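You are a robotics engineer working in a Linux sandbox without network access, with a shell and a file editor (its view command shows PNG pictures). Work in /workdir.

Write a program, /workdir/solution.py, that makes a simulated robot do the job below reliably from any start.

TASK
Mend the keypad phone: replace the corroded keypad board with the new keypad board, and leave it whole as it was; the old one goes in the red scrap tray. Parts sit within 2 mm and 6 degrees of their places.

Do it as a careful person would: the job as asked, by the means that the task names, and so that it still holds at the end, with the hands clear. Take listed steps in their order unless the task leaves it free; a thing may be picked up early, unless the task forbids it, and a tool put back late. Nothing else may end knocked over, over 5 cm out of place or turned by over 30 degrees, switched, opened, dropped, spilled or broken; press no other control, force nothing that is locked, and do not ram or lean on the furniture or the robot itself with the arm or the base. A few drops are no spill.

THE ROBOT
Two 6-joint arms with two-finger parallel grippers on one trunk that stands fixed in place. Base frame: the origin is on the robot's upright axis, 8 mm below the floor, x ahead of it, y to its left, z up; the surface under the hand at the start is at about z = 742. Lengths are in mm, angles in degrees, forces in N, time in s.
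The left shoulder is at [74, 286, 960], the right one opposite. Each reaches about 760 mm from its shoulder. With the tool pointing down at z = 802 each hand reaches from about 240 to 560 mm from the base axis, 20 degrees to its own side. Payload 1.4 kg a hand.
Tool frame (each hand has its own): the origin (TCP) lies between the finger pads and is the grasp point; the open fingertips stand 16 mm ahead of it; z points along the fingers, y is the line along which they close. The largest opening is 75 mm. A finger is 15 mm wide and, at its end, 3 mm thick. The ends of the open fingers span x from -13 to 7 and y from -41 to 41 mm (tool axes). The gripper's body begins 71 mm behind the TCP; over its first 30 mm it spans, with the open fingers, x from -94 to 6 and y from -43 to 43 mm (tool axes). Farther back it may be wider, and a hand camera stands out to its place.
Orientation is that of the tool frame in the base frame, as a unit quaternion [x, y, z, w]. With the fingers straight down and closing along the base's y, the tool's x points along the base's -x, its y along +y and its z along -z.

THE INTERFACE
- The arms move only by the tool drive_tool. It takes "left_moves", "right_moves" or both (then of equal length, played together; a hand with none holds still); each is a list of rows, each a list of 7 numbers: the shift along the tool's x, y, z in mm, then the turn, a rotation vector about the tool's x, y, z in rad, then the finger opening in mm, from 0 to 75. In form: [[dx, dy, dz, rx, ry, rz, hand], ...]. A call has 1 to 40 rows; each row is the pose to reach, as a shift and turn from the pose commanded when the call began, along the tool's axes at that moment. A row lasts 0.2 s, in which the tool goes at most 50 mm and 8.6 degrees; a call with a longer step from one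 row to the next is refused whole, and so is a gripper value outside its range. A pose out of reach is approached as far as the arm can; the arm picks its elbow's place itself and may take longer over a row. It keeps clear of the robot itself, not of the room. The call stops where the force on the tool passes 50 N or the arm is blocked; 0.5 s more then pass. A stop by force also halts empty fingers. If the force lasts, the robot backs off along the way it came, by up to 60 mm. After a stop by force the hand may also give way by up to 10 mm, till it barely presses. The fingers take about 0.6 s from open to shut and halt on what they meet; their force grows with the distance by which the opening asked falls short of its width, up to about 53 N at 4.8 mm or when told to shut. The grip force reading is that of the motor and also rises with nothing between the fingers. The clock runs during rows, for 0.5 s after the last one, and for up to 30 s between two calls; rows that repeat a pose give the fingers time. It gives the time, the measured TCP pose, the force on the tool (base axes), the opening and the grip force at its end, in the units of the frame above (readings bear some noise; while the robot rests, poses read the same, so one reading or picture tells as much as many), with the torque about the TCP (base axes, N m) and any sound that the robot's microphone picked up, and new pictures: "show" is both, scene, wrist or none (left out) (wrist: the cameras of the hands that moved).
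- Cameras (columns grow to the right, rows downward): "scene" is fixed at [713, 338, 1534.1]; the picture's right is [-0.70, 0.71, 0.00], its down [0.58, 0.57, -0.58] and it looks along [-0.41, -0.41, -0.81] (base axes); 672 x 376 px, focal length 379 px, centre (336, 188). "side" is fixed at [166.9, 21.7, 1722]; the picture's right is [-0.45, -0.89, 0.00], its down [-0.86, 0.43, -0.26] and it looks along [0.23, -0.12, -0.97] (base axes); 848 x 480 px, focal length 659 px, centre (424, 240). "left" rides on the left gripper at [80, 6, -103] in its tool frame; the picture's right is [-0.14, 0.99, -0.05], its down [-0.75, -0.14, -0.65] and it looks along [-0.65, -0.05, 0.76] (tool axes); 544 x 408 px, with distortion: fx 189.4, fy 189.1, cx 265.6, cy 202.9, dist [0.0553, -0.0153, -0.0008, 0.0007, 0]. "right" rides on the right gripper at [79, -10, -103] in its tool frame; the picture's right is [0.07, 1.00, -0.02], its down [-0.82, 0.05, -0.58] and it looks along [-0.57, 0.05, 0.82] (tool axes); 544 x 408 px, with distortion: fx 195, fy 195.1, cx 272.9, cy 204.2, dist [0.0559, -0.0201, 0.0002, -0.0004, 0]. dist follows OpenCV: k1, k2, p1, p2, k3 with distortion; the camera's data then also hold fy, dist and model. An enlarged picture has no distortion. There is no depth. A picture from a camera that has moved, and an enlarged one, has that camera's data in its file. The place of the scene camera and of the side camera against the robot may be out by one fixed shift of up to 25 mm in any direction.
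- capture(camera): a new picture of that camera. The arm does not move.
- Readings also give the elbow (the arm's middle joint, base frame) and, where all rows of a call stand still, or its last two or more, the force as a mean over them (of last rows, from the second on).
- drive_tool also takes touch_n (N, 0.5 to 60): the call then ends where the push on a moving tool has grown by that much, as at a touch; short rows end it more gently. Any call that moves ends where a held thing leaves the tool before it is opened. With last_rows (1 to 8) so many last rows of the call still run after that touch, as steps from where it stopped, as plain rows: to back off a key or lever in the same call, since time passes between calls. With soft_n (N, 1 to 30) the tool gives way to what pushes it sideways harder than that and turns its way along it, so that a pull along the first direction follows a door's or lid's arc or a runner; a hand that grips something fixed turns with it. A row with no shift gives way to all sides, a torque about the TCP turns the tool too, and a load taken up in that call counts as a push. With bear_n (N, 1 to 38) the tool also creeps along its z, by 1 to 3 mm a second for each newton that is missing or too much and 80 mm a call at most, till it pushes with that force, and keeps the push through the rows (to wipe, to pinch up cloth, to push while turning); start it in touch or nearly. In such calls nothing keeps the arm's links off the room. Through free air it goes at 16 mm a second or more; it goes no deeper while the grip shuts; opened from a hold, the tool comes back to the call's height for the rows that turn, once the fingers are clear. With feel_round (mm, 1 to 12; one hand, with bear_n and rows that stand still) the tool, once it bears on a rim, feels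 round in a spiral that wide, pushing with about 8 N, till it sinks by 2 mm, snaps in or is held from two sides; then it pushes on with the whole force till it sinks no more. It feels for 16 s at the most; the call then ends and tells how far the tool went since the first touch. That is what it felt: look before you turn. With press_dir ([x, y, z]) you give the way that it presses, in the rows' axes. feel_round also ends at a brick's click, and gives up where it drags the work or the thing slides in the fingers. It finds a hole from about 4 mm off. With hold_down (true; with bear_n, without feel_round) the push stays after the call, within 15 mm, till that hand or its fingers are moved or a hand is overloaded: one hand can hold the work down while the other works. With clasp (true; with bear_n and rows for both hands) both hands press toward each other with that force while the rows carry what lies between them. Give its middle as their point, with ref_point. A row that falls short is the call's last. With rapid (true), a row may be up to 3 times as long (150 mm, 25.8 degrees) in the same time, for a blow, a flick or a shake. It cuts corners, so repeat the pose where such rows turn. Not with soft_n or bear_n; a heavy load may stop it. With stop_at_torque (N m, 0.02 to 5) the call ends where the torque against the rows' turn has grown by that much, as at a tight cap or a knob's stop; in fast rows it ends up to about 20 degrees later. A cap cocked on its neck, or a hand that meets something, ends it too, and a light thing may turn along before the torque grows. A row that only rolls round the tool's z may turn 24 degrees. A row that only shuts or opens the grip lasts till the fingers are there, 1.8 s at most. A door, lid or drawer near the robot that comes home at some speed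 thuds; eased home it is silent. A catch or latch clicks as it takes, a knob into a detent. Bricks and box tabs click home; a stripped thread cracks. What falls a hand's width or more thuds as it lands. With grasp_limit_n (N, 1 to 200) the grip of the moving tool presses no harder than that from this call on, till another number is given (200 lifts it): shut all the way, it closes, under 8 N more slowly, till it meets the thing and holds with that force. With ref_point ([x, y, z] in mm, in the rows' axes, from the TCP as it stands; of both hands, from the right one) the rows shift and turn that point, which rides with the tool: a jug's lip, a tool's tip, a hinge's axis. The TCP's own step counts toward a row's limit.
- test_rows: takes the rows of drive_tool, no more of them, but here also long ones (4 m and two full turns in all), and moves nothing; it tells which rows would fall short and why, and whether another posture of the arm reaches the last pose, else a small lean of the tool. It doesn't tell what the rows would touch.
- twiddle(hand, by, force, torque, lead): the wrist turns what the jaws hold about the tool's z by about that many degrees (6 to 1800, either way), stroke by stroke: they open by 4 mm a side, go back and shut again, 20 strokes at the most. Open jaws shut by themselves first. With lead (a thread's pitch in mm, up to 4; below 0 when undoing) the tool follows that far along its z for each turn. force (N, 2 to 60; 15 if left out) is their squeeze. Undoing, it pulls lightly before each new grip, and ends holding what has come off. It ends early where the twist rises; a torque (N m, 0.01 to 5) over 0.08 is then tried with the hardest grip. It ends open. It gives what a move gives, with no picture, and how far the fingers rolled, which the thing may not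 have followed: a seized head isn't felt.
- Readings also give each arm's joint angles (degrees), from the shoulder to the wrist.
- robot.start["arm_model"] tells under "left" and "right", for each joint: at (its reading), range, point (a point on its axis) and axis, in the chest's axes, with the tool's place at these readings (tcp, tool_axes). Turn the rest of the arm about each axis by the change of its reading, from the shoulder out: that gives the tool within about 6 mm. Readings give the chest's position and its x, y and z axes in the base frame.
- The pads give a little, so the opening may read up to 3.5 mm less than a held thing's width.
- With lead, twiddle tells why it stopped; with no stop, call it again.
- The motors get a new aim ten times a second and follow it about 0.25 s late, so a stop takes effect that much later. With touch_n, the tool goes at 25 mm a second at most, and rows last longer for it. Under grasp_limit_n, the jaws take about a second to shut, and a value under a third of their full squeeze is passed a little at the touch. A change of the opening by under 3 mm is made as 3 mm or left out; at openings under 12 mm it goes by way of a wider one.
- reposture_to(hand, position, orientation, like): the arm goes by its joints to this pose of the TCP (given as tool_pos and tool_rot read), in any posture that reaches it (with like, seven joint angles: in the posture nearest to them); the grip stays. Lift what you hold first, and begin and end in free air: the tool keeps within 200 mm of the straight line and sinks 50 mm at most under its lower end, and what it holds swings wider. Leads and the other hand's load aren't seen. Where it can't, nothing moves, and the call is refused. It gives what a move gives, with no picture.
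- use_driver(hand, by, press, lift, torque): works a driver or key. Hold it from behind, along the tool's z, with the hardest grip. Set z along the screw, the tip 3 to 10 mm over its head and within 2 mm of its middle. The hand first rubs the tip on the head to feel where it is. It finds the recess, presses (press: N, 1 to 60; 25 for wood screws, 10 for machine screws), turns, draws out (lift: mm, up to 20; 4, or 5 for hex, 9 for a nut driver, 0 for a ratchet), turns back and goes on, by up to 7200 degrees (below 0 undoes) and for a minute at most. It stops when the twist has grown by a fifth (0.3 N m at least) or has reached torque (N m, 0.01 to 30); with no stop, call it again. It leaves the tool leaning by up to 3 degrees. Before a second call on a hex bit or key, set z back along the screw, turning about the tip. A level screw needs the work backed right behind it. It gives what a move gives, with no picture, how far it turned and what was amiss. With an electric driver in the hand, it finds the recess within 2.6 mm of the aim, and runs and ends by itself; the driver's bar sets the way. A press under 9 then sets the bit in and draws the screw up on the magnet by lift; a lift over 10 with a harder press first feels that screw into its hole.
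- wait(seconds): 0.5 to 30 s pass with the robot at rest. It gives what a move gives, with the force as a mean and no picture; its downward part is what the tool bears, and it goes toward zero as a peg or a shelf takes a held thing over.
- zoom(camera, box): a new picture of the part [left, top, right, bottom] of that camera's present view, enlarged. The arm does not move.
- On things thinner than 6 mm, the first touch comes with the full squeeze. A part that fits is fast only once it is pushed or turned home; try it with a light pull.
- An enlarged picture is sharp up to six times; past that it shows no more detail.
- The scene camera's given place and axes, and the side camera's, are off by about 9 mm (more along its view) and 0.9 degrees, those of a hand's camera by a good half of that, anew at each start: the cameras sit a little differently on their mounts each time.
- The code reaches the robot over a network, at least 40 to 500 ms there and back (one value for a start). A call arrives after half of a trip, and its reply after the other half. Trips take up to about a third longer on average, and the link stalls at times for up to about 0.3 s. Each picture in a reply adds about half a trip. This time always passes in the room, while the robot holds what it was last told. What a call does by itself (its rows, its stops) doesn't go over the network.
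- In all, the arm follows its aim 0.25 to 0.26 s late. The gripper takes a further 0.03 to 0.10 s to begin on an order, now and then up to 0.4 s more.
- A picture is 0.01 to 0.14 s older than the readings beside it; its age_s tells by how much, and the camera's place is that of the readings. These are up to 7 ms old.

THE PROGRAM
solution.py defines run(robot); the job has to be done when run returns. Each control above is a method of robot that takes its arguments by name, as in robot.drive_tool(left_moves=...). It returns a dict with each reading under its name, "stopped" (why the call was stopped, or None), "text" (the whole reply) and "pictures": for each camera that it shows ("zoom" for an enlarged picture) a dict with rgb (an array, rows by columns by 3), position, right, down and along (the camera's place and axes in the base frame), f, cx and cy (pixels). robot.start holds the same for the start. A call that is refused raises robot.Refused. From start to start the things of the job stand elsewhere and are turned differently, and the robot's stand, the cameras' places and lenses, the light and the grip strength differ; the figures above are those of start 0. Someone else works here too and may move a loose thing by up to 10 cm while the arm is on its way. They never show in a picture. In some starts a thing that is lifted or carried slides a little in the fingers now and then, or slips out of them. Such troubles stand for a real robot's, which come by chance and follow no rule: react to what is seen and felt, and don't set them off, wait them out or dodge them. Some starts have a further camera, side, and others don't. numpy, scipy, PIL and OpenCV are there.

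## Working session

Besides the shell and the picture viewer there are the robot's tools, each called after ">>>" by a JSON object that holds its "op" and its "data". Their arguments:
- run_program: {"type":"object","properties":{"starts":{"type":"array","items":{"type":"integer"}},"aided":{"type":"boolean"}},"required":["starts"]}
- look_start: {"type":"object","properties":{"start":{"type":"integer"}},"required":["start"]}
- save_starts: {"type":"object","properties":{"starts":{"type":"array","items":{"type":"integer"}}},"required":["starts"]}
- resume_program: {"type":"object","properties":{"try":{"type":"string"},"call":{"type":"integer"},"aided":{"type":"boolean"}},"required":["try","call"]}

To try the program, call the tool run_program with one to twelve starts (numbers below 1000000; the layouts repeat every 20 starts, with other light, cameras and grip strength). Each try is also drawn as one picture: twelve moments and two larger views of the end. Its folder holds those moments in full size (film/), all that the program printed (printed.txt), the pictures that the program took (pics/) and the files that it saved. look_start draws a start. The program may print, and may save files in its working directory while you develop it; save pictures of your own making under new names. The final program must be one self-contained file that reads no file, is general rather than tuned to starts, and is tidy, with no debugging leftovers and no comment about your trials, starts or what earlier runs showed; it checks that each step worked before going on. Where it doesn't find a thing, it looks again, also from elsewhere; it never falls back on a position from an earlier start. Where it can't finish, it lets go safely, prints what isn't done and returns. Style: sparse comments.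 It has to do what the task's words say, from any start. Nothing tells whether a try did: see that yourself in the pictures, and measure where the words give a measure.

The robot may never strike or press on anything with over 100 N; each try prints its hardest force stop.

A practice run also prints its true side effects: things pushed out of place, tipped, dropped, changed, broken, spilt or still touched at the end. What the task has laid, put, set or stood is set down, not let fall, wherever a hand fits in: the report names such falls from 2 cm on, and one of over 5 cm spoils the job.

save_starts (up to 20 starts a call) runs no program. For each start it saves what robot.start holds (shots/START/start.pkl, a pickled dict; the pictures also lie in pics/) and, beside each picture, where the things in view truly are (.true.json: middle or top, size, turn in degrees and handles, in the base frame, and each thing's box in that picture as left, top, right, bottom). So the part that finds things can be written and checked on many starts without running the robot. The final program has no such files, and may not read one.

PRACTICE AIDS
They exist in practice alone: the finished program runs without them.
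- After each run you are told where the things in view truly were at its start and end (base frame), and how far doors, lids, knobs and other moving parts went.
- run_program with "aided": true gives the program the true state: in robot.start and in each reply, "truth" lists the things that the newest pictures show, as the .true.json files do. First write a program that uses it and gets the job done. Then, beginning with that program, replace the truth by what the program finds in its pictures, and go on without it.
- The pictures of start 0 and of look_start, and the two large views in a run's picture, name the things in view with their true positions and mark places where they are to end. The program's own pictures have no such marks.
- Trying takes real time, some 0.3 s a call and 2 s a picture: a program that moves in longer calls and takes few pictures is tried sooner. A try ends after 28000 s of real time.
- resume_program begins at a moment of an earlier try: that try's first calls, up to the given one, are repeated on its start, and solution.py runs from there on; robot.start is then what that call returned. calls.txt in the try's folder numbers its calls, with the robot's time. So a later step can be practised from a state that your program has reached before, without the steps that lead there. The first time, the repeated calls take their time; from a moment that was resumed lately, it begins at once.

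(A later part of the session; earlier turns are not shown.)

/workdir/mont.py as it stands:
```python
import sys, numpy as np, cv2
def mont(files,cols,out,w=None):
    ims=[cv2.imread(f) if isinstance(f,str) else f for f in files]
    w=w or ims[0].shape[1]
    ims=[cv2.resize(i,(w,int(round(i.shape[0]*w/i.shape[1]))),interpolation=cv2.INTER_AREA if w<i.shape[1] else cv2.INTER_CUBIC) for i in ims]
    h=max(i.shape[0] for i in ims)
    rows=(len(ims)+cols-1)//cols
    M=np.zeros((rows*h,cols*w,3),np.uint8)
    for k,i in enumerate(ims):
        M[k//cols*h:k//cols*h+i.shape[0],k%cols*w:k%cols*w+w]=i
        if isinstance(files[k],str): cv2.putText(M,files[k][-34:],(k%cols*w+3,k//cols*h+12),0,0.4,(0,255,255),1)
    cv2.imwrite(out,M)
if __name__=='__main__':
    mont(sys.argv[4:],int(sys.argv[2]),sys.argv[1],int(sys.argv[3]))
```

View /workdir/view/a.png

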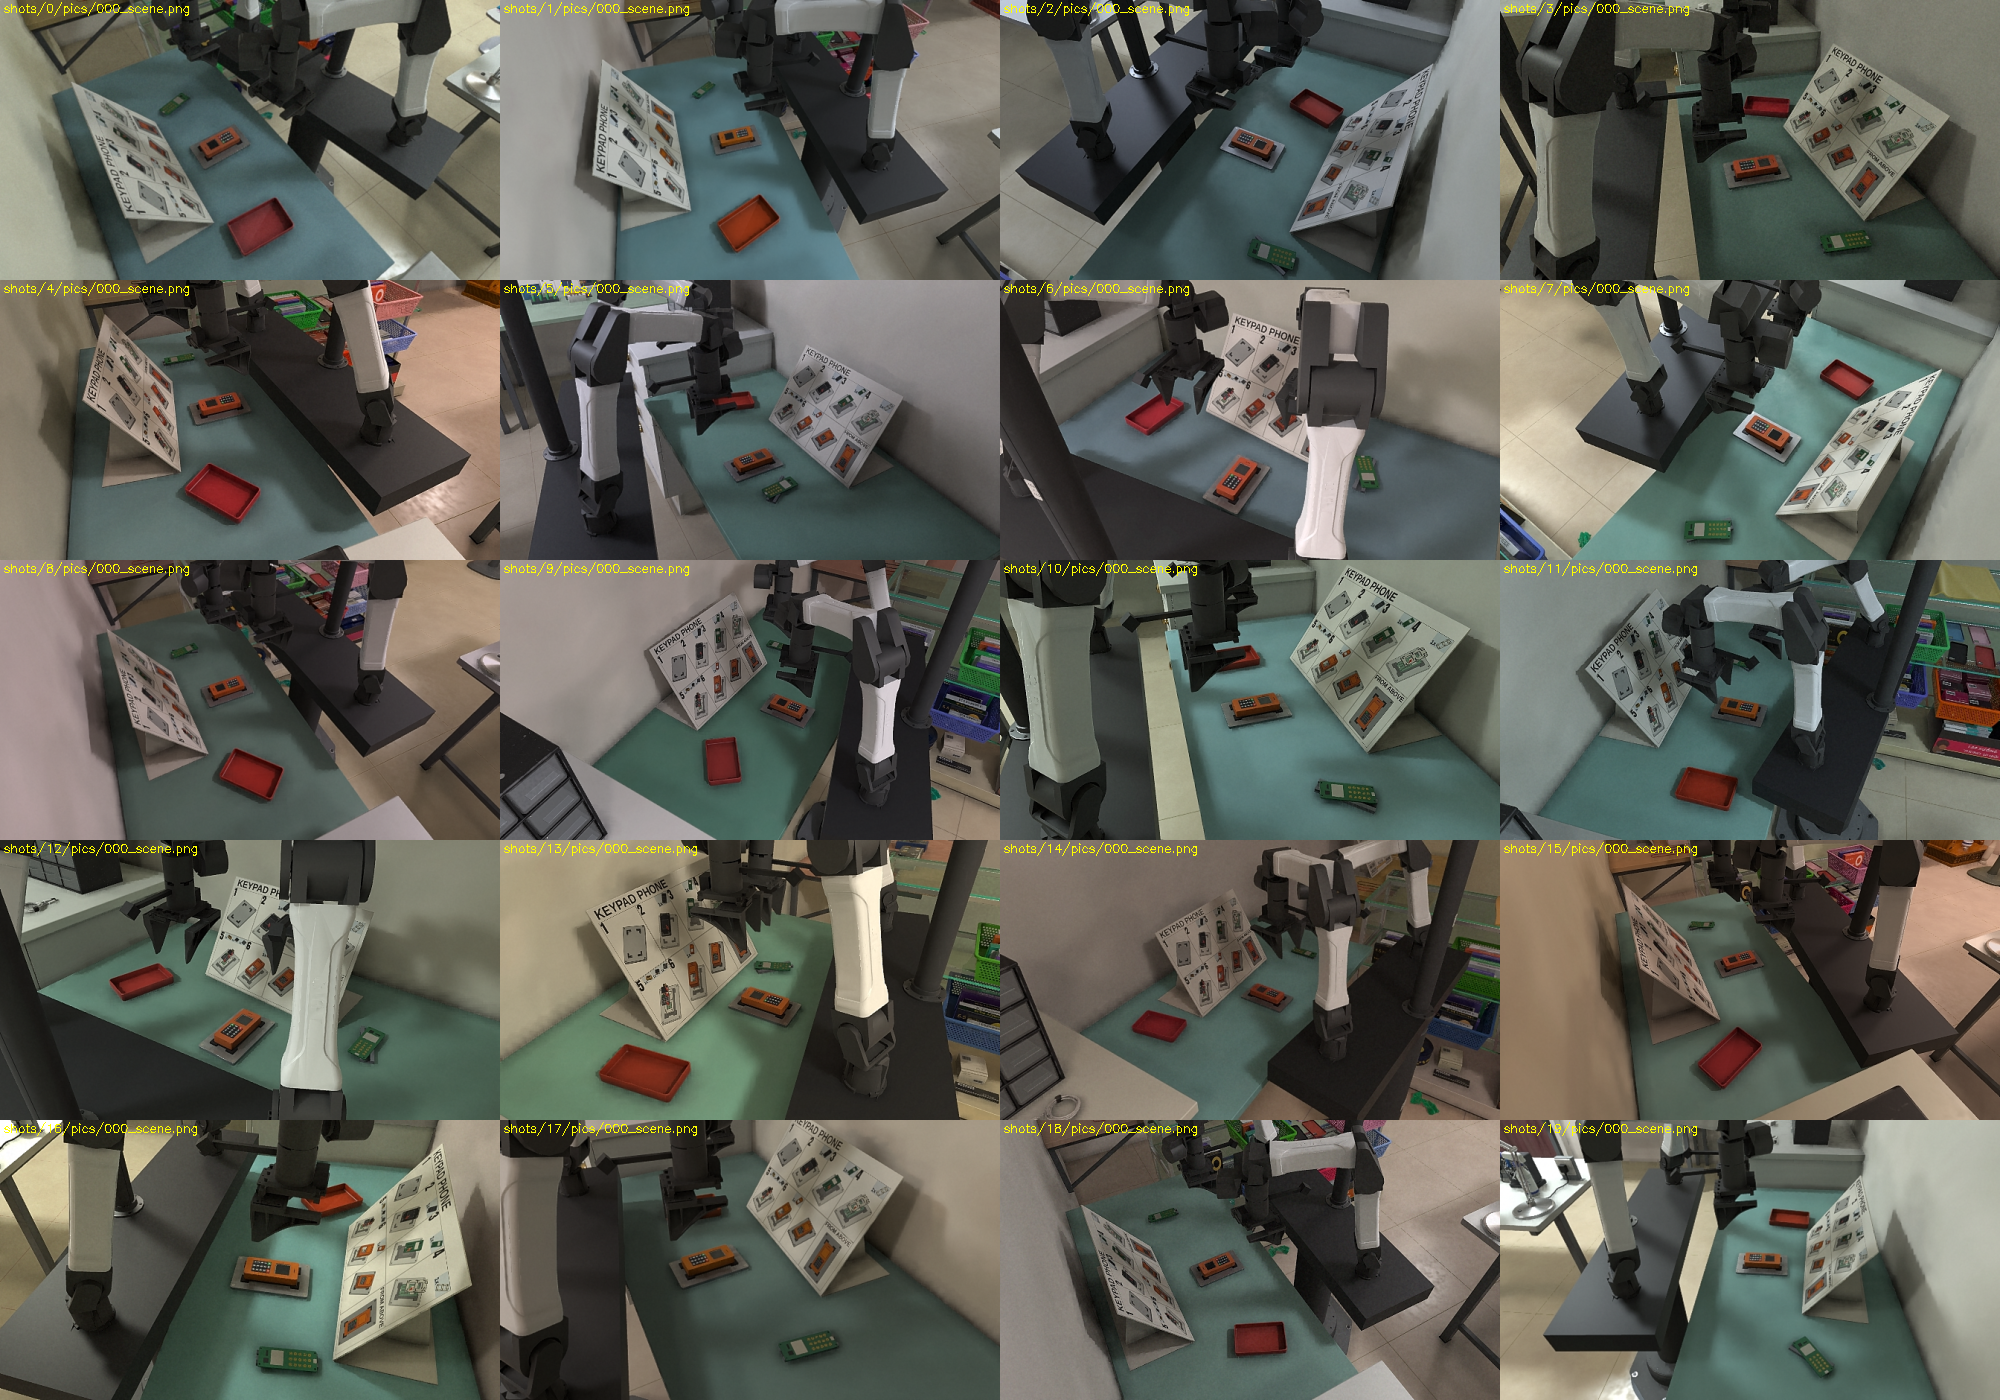

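View /workdir/view/b.png

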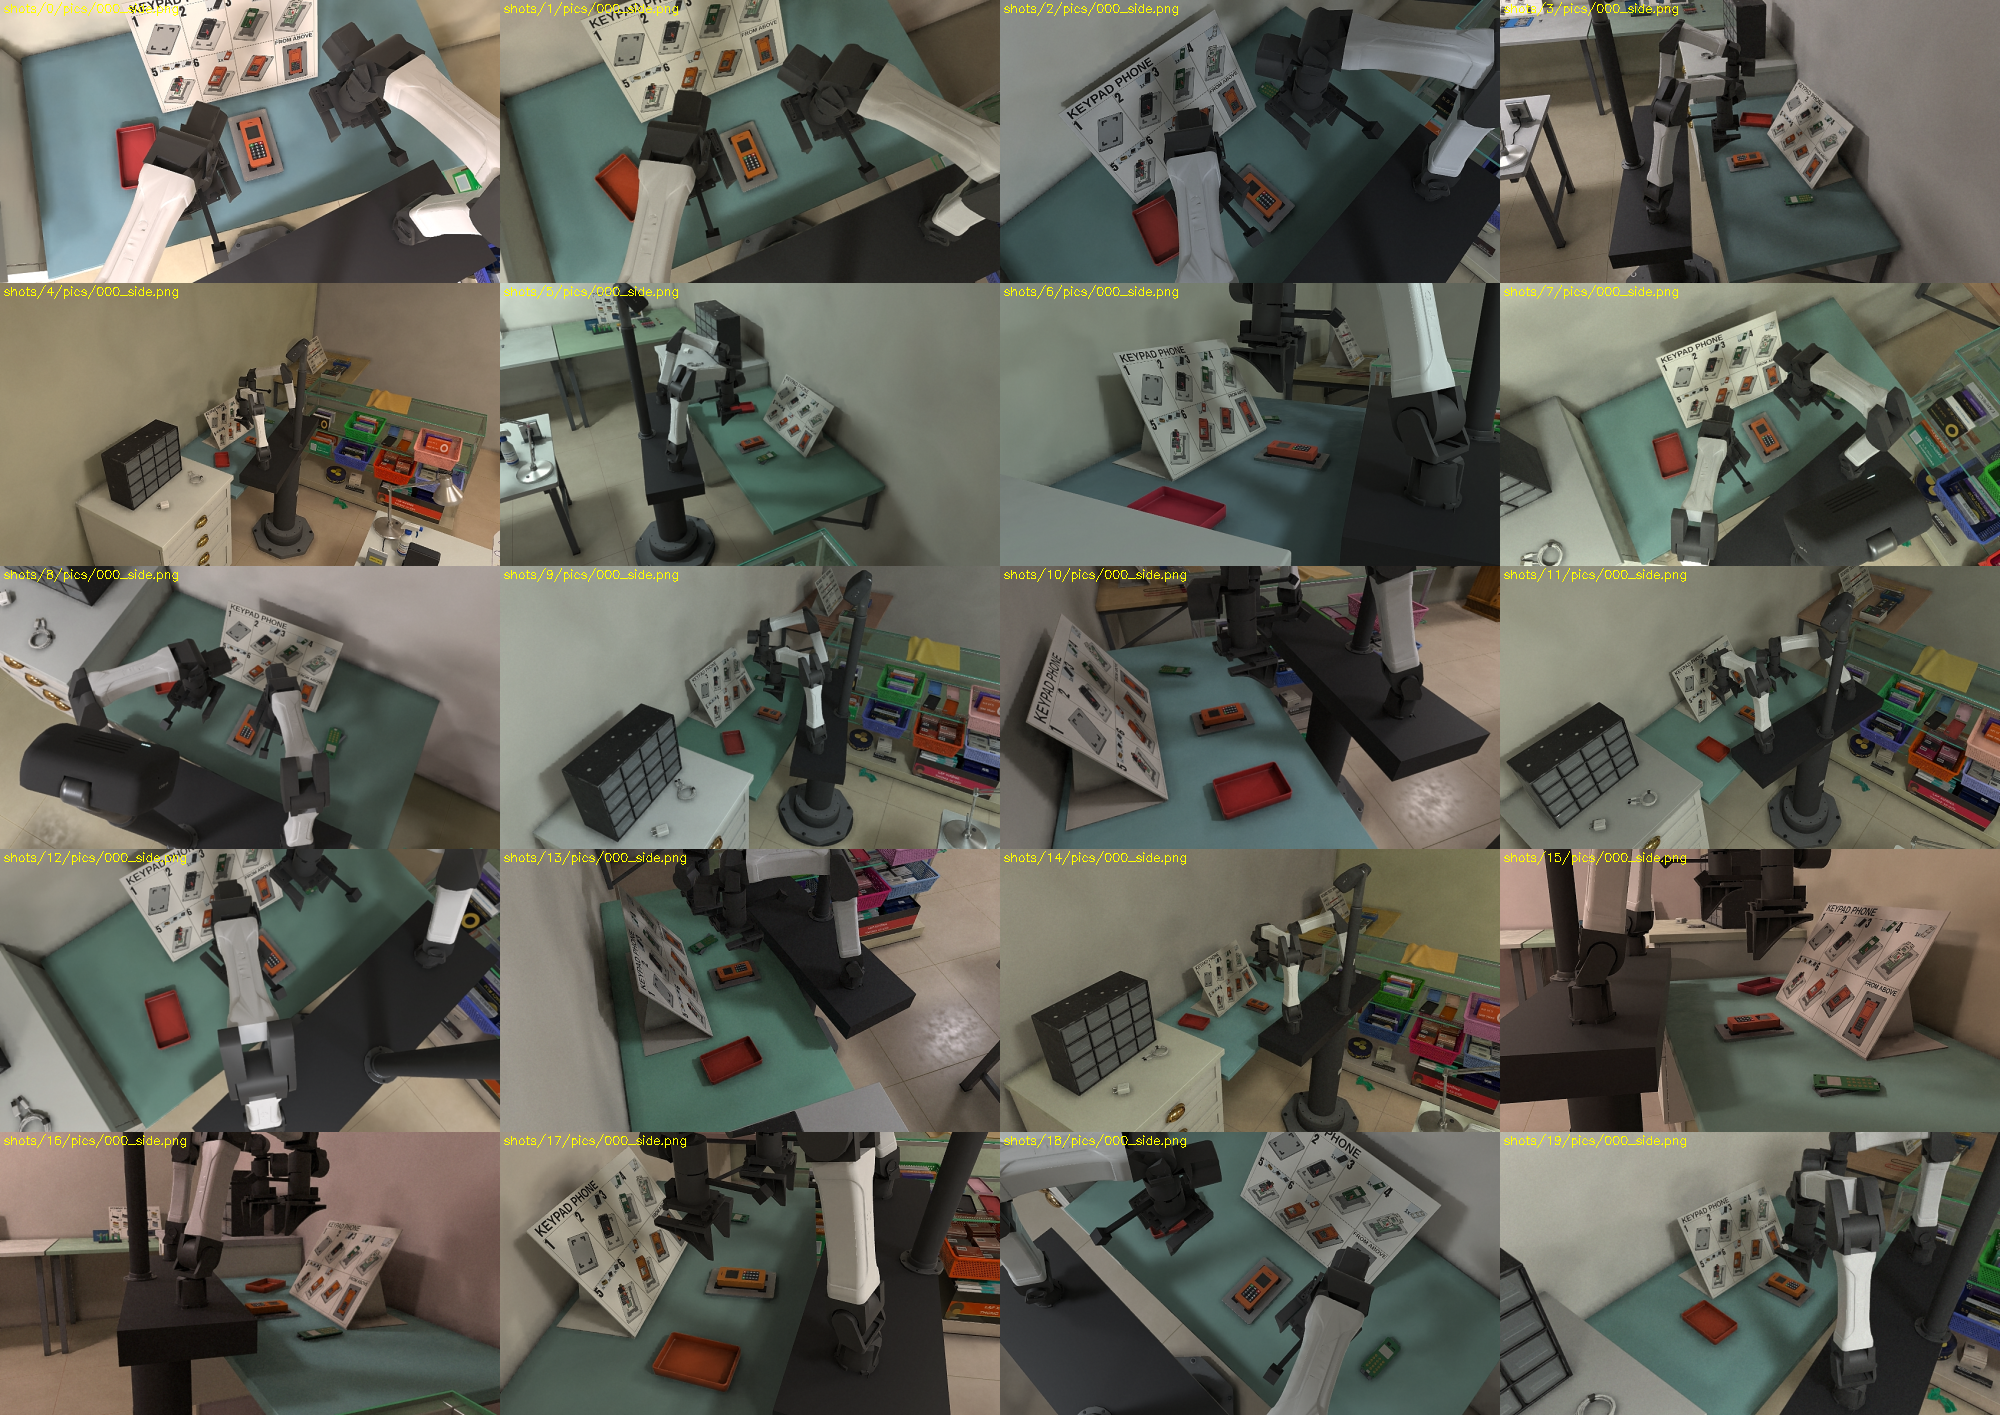

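```bash
cd /workdir; cat > solution.py <<'E'
import numpy as np, cv2
def run(robot):
    boxes={'s1':[225,25,325,105],'s2':[305,0,405,100],'s3':[375,0,475,85],'s4':[450,0,545,70],'s5':[255,95,355,190],'s6':[325,75,425,175],'s7':[395,70,485,160],'s8':[460,55,545,145],'ph':[380,180,490,310]}
    for k,b in boxes.items():
        r=robot.zoom(camera='side',box=b)
        p=r['pictures']['zoom']
        print(k,{a:(v.shape if a=='rgb' else v) for a,v in p.items()}, r.keys())
        cv2.imwrite(f'z_{k}.png',p['rgb'][...,::-1])
    print(r['text'])
    print(robot.start.get('truth'))
E
```

```text
(no output)
```

>>> {"op": "run_program", "data": {"starts": [0], "aided": true}}

```text
start 0: the program ran to its end; ended at 1 s after 9 calls; force stops 0; side effects: none; picture: runs/002_start0/film.png
truly, at the start (base frame, mm): new keypad board middle [394.0, -358.0, 752.0], turned 97.0 degrees; grey rubber keypad middle [374.0, -99.0, 772.0], turned -101.0 degrees; small phone display middle [420.0, -108.0, 770.0], turned -101.0 degrees; black back shell middle [398.0, -104.0, 759.0], turned -101.0 degrees; orange front cover middle [398.0, -104.0, 766.0], turned -101.0 degrees; scrap top [499.0, 174.0, 746.0], turned -106.0 degrees; narrow board rest middle [389.0, -360.0, 746.0], turned -90.0 degrees; red scrap tray middle [499.0, 174.0, 755.0], turned -106.0 degrees; leaflet middle [632.0, -152.0, 877.0], turned -102.0 degrees
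truly, at the end (base frame, mm): new keypad board middle [394.0, -358.0, 752.0], turned 97.0 degrees; grey rubber keypad middle [374.0, -99.0, 772.0], turned -101.0 degrees; small phone display middle [420.0, -108.0, 770.0], turned -101.0 degrees; gold earpiece middle [448.0, -114.0, 770.0], turned -101.0 degrees; black back shell middle [398.0, -104.0, 759.0], turned -101.0 degrees; orange front cover middle [398.0, -104.0, 766.0], turned -101.0 degrees; scrap top [499.0, 174.0, 746.0], turned -106.0 degrees; narrow board rest middle [389.0, -360.0, 746.0], turned -90.0 degrees; red scrap tray middle [499.0, 174.0, 755.0], turned -106.0 degrees; leaflet middle [632.0, -152.0, 877.0], turned -102.0 degrees
} dict_keys(['stopped', 'text', '4.80 times; it has an f, cx and cy of its own', 'truth', 'pictures'])
s7 {'position': array([ 166.9,   21.7, 1722. ]), 'right': array([-0.4503, -0.8929,  0.    ]), 'down': array([-0.8627,  0.435 , -0.258 ]), 'along': array([ 0.2304, -0.1162, -0.9661]), 'f': 3516.8, 'cx': 338.7, 'cy': 906.7, 'age_s': 0.092, 'rgb': (480, 848, 3)} dict_keys(['stopped', 'text', '5.33 times; it has an f, cx and cy of its own', 'truth', 'pictures'])
s8 {'position': array([ 166.9,   21.7, 1722. ]), 'right': array([-0.4503, -0.8929,  0.    ]), 'down': array([-0.8627,  0.435 , -0.258 ]), 'along': array([ 0.2304, -0.1162, -0.9661]), 'f': 3516.8, 'cx': 5.3, 'cy': 986.7, 'age_s': 0.119, 'rgb': (480, 848, 3)} dict_keys(['stopped', 'text', '5.33 times; it has an f, cx and cy of its own', 'truth', 'pictures'])
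ph {'position': array([ 166.9,   21.7, 1722. ]), 'right': array([-0.4503, -0.8929,  0.    ]), 'down': array([-0.8627,  0.435 , -0.258 ]), 'along': array([ 0.2304, -0.1162, -0.9661]), 'f': 2434.7, 'cx': 383.4, 'cy': 221.5, 'age_s': 0.102, 'rgb': (480, 848, 3)} dict_keys(['stopped', 'text', '3.69 times; it has an f, cx and cy of its own', 'truth', 'pictures'])
3.69 times; it has an f, cx and cy of its own
[{'name': 'new keypad board', 'centre': [394.0, -358.0, 752.0], 'size': [43.0, 111.0, 3.0], 'yaw': 97.0, 'tilt': 0, 'foot_top_z': [750.0, 753.0]}, {'name': 'grey rubber keypad', 'centre': [374.0, -99.0, 772.0], 'size': [40.0, 45.0, 10.0], 'yaw': -101.0, 'tilt': 0, 'foot_top_z': [767.0, 777.0]}, {'name': 'small phone display', 'centre': [420.0, -108.0, 770.0], 'size': [36.0, 40.0, 6.0], 'yaw': -101.0, 'tilt': 0, 'foot_top_z': [767.0, 773.0]}, {'name': 'black back shell', 'centre': [398.0, -104.0, 759.0], 'size': [53.0, 121.0, 18.0], 'yaw': -101.0, 'tilt': 0, 'foot_top_z': [751.0, 768.0]}, {'name': 'orange front cover', 'centre': [398.0, -104.0, 766.0], 'size': [53.0, 121.0, 19.0], 'yaw': -101.0, 'tilt': 0, 'foot_top_z': [757.0, 776.0]}, {'name': 'scrap', 'top': [499.0, 174.0, 746.0], 'size': [92.0, 151.0], 'yaw': -106.0}, {'name': 'narrow board rest', 'centre': [389.0, -360.0, 746.0], 'size': [31.0, 112.0, 7.0], 'yaw': -90.0, 'tilt': 0, 'foot_top_z': [742.0, 750.0]}, {'name': 'red scrap tray', 'centre': [499.0, 174.0, 755.0], 'size': [98.0, 157.0, 25.0], 'yaw': -106.0, 'tilt': 0, 'foot_top_z': [743.0, 767.0]}, {'name': 'leaflet', 'centre': [632.0, -152.0, 877.0], 'size': [424.0, 195.0, 268.0], 'yaw': -102.0, 'tilt': 0, 'foot_top_z': [743.0, 1011.0]}]
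```

```bash
cd /workdir; ls runs/* runs/002_start0/*; cat runs/002_start0/calls.txt; R=runs/002_start0; python3 mont.py view/a.png 2 848 $R/z_s1.png $R/z_s2.png $R/z_s3.png $R/z_s4.png $R/z_s5.png $R/z_s6.png $R/z_s8.png $R/z_ph.png
```

```text
runs/002_start0/calls.txt
runs/002_start0/film.png
runs/002_start0/printed.txt
runs/002_start0/solution.py
runs/002_start0/z_ph.png
runs/002_start0/z_s1.png
runs/002_start0/z_s2.png
runs/002_start0/z_s3.png
runs/002_start0/z_s4.png
runs/002_start0/z_s5.png
runs/002_start0/z_s6.png
runs/002_start0/z_s7.png
runs/002_start0/z_s8.png

runs/002_start0:
calls.txt
film
film.png
pics
printed.txt
solution.py
z_ph.png
z_s1.png
z_s2.png
z_s3.png
z_s4.png
z_s5.png
z_s6.png
z_s7.png
z_s8.png

runs/002_start0/film:
00_0s.png
01_0s.png
02_0s.png
03_0s.png
04_0s.png
05_0s.png
06_1s.png
07_1s.png
08_1s.png
09_1s.png
10_1s.png
11_1s.png

runs/002_start0/pics:
000_left.json
000_left.png
000_right.json
000_right.png
000_scene.json
000_scene.png
000_side.json
000_side.png
001_zoom.json
001_zoom.png
002_zoom.json
002_zoom.png
003_zoom.json
003_zoom.png
004_zoom.json
004_zoom.png
005_zoom.json
005_zoom.png
006_zoom.json
006_zoom.png
007_zoom.json
007_zoom.png
008_zoom.json
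008_zoom.png
009_zoom.json
009_zoom.png
1 0.1 s zoom
2 0.3 s zoom
3 0.4 s zoom
4 0.6 s zoom
5 0.8 s zoom
6 0.9 s zoom
7 1.1 s zoom
8 1.2 s zoom
9 1.4 s zoom
```

View /workdir/view/a.png

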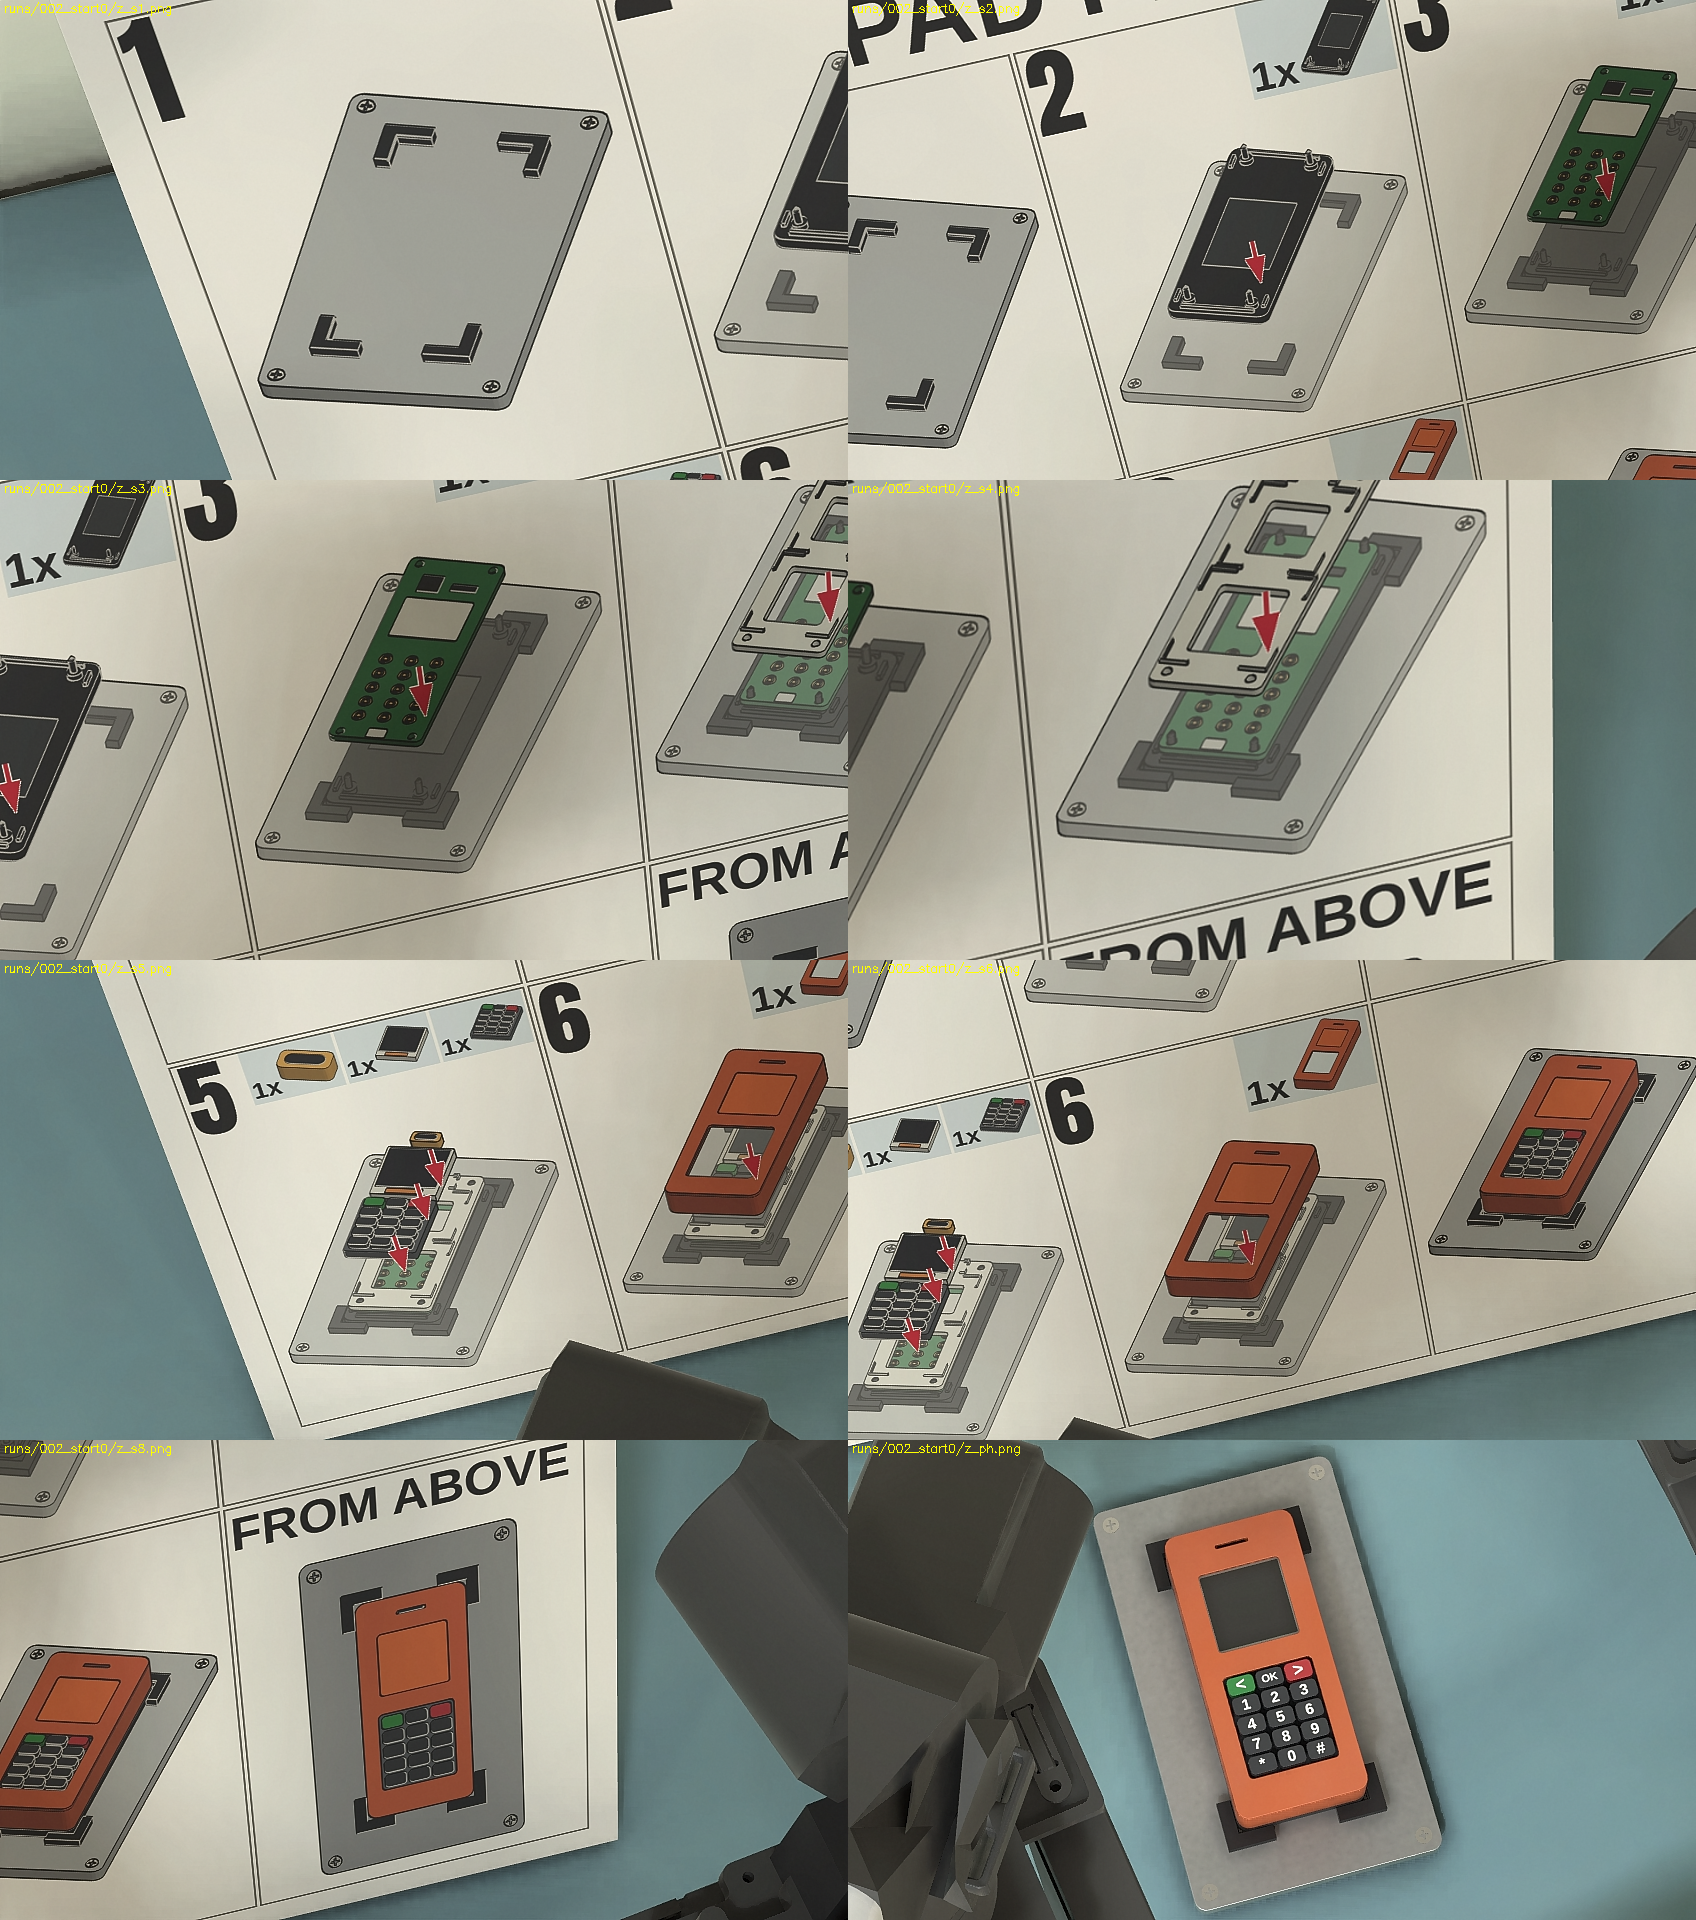

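```bash
cd /workdir
cat > lib0.py <<'E'
import numpy as np, cv2, pickle
from scipy.spatial.transform import Rotation as Rot
np.set_printoptions(precision=2, suppress=True, linewidth=160)
DOWN=np.diag([-1.,1,-1])
def Rz(d): return Rot.from_euler('z',d,degrees=True).as_matrix()
def Ry(d): return Rot.from_euler('y',d,degrees=True).as_matrix()
def Rx(d): return Rot.from_euler('x',d,degrees=True).as_matrix()
LOG=[]
class Arm:
    def __init__(s,robot,n):
        s.r=robot; s.n=n; s.upd(robot.start); s.open=75 if s.w>70 else 0
    def upd(s,r):
        s.last=r
        s.p=np.array(r[s.n+'_tool_pos'],float); s.R=Rot.from_quat(r[s.n+'_tool_rot']).as_matrix()
        s.F=np.array(r[s.n+'_force']); s.w=r[s.n+'_gripper_width']; s.q=np.array(r[s.n+'_joint angles'])
    def rel(s,d,rv=(0,0,0),open=None,step=30,hold=0,**k):
        if open is not None: s.open=open
        d=s.R.T@np.array(d,float); rv=s.R.T@np.array(rv,float)
        n=int(max(1,np.ceil(np.linalg.norm(d)/step),np.ceil(np.degrees(np.linalg.norm(rv))/7)))
        rows=[[*(d*i/n),*(rv*i/n),s.open] for i in range(1,n+1)]
        rows+=[rows[-1]]*hold
        r=s.r.drive_tool(**{s.n+'_moves':[[float(x) for x in q] for q in rows]},**k); s.upd(r)
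        return r
    def go(s,p,R,it=1,**k):
        for i in range(it):
            r=s.rel(np.array(p)-s.p,Rot.from_matrix(R@s.R.T).as_rotvec(),**k)
            print(s.n,'go err',s.p-p,Rot.from_matrix(s.R@R.T).as_rotvec(degrees=True),'F',s.F,'w',s.w,r['stopped'],r['clock'])
        return r
    def pic(s,name,box=None,cam=None):
        cam=cam or s.n
        r=s.r.capture(camera=cam) if box is None else s.r.zoom(camera=cam,box=[int(b) for b in box])
        p=dict(r['pictures'][cam if box is None else 'zoom'])
        cv2.imwrite(name+'.png',p['rgb'][...,::-1])
        p.update(name=name,p=s.p,R=s.R,w=s.w,q=s.q,hand=s.n,cam=cam,truth=r.get('truth'))
        pickle.dump(p,open(name+'.pkl','wb'))
        return p
    def zoomat(s,name,P,cam,z=6):
        c=s.r.start['pictures'][cam]; d=np.array(P)-c['position']
        u=c['cx']+c['f']*(d@c['right'])/(d@c['along']); v=c['cy']+c['f']*(d@c['down'])/(d@c['along'])
        h,w=c['rgb'].shape[:2]
        return s.pic(name,[u-w/2/z,v-h/2/z,u+w/2/z,v+h/2/z],cam)
def box(u,v,z): return [u-272/z,v-204/z,u+272/z,v+204/z]
def truth(r): return {t['name']:t for t in r['truth']}
E
cat > e1.py <<'E'
def run(robot):
    T=truth(robot.start); c=np.array(T['orange front cover']['centre']); yaw=T['orange front cover']['yaw']+90
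    R=Arm(robot,'right'); L=Arm(robot,'left')
    L.go([300,250,950],DOWN)
    RR=Rz(yaw)@DOWN
    r=R.go(c+[0,0,70],RR,it=4)
    print(r['text'])
    R.pic('a'); R.pic('a2',box(272,204,2))
    R.zoomat('sc',R.p,'scene',4)
    for w in (50,25,0):
        R.rel([0,0,0],open=w,hold=2); print(R.w); R.pic(f'w{w}',box(272,204,2))
    R.zoomat('sc0',R.p,'scene',6)
    R.rel([0,0,0],open=75,hold=2)
    for ax in range(3):
        for d in [1]*6+[-1]*10+[1]*4:
            p0=R.p; v=np.zeros(3); v[ax]=d
            r=R.rel(v); print(ax,d,R.p-p0,R.q,R.F,r['clock'])
    print(robot.test_rows(right_moves=[[0,0,-300,0,0,0,75],[-300,0,0,0,0,0,75]]))
E
cat lib0.py e1.py > solution.py
```

```text
(no output)
```

>>> {"op": "run_program", "data": {"starts": [0], "aided": true}}

```text
start 0: the program ran to its end; ended at 61 s after 77 calls; force stops 0; side effects: none; picture: runs/003_start0/film.png
truly, at the start (base frame, mm): new keypad board middle [394.0, -358.0, 752.0], turned 97.0 degrees; grey rubber keypad middle [374.0, -99.0, 772.0], turned -101.0 degrees; small phone display middle [420.0, -108.0, 770.0], turned -101.0 degrees; black back shell middle [398.0, -104.0, 759.0], turned -101.0 degrees; orange front cover middle [398.0, -104.0, 766.0], turned -101.0 degrees; scrap top [499.0, 174.0, 746.0], turned -106.0 degrees; narrow board rest middle [389.0, -360.0, 746.0], turned -90.0 degrees; red scrap tray middle [499.0, 174.0, 755.0], turned -106.0 degrees; leaflet middle [632.0, -152.0, 877.0], turned -102.0 degrees
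truly, at the end (base frame, mm): new keypad board middle [394.0, -358.0, 752.0], turned 97.0 degrees; grey rubber keypad middle [374.0, -99.0, 772.0], turned -101.0 degrees; small phone display middle [420.0, -108.0, 770.0], turned -101.0 degrees; gold earpiece middle [448.0, -114.0, 770.0], turned -101.0 degrees; black back shell middle [398.0, -104.0, 759.0], turned -101.0 degrees; orange front cover middle [398.0, -104.0, 766.0], turned -101.0 degrees; scrap top [499.0, 174.0, 746.0], turned -106.0 degrees; leaflet middle [632.0, -152.0, 877.0], turned -102.0 degrees; narrow board rest middle [389.0, -360.0, 746.0], turned -90.0 degrees; red scrap tray middle [499.0, 174.0, 755.0], turned -106.0 degrees
7  0.  85.  56.  90.1 37.7] [0.4 0.5 0.3] 54.2
2 -1 [ 1.5  1.1 -0.2] [26.5 39.6  0.  85.  55.5 90.1 37.7] [1.1 0.3 0.2] 55.0
2 -1 [ 0.1 -0.1  0. ] [26.4 39.6  0.  85.  55.5 90.1 37.7] [0.  0.6 0.4] 55.8
2 -1 [ 0.7  0.4 -0.3] [26.4 39.6  0.  85.  55.3 90.1 37.7] [ 1.1 -0.2  0.3] 56.6
2 -1 [ 0.5  0.2 -0.1] [26.4 39.7  0.  85.  55.2 90.1 37.7] [0.1 0.3 0.5] 57.4
2 1 [-0.2  0.2  0.1] [26.5 39.6  0.  85.  55.2 90.1 37.7] [ 0.7 -0.4  0.4] 58.2
2 1 [-0.1  0.2  0.2] [26.5 39.6  0.  85.  55.2 90.1 37.7] [ 1.   0.3 -0.2] 59.0
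2 1 [ 0.1 -0.2 -0.2] [26.5 39.6  0.  85.  55.2 90.1 37.7] [0.5 0.8 0.1] 59.8
2 1 [ 0.1 -0.4  0. ] [26.4 39.7  0.  85.  55.3 90.1 37.7] [ 0.9 -0.2 -0.3] 60.6
{'stopped': None, 'text': 'right hand would fall short: row 1, 2 (row 1: joint 4 at its end (1 is at the shoulder); short by 151.0 mm and 0.0 degrees; no clear posture reaches the last pose from here)', 'right hand would fall short': 'row 1, 2 (row 1: joint 4 at its end (1 is at the shoulder); short by 151.0 mm and 0.0 degrees; no clear posture reaches the last pose from here)', 'truth': [{'name': 'new keypad board', 'centre': [394.0, -358.0, 752.0], 'size': [43.0, 111.0, 3.0], 'yaw': 97.0, 'tilt': 0, 'foot_top_z': [750.0, 753.0]}, {'name': 'grey rubber keypad', 'centre': [374.0, -99.0, 772.0], 'size': [40.0, 45.0, 10.0], 'yaw': -101.0, 'tilt': 0, 'foot_top_z': [767.0, 777.0]}, {'name': 'small phone display', 'centre': [420.0, -108.0, 770.0], 'size': [36.0, 40.0, 6.0], 'yaw': -101.0, 'tilt': 0, 'foot_top_z': [767.0, 773.0]}, {'name': 'gold earpiece', 'centre': [448.0, -114.0, 770.0], 'size': [16.0, 8.0, 6.0], 'yaw': -101.0, 'tilt': 0, 'foot_top_z': [767.0, 773.0]}, {'name': 'black back shell', 'centre': [398.0, -104.0, 759.0], 'size': [53.0, 121.0, 18.0], 'yaw': -101.0, 'tilt': 0, 'foot_top_z': [751.0, 768.0]}, {'name': 'orange front cover', 'centre': [398.0, -104.0, 766.0], 'size': [53.0, 121.0, 19.0], 'yaw': -101.0, 'tilt': 0, 'foot_top_z': [757.0, 776.0]}, {'name': 'scrap', 'top': [499.0, 174.0, 746.0], 'size': [92.0, 151.0], 'yaw': -106.0}, {'name': 'leaflet', 'centre': [632.0, -152.0, 877.0], 'size': [424.0, 195.0, 268.0], 'yaw': -102.0, 'tilt': 0, 'foot_top_z': [743.0, 1011.0]}, {'name': 'narrow board rest', 'centre': [389.0, -360.0, 746.0], 'size': [31.0, 112.0, 7.0], 'yaw': -90.0, 'tilt': 0, 'foot_top_z': [742.0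, 750.0]}, {'name': 'red scrap tray', 'centre': [499.0, 174.0, 755.0], 'size': [98.0, 157.0, 25.0], 'yaw': -106.0, 'tilt': 0, 'foot_top_z': [743.0, 767.0]}], 'pictures': {}}
```

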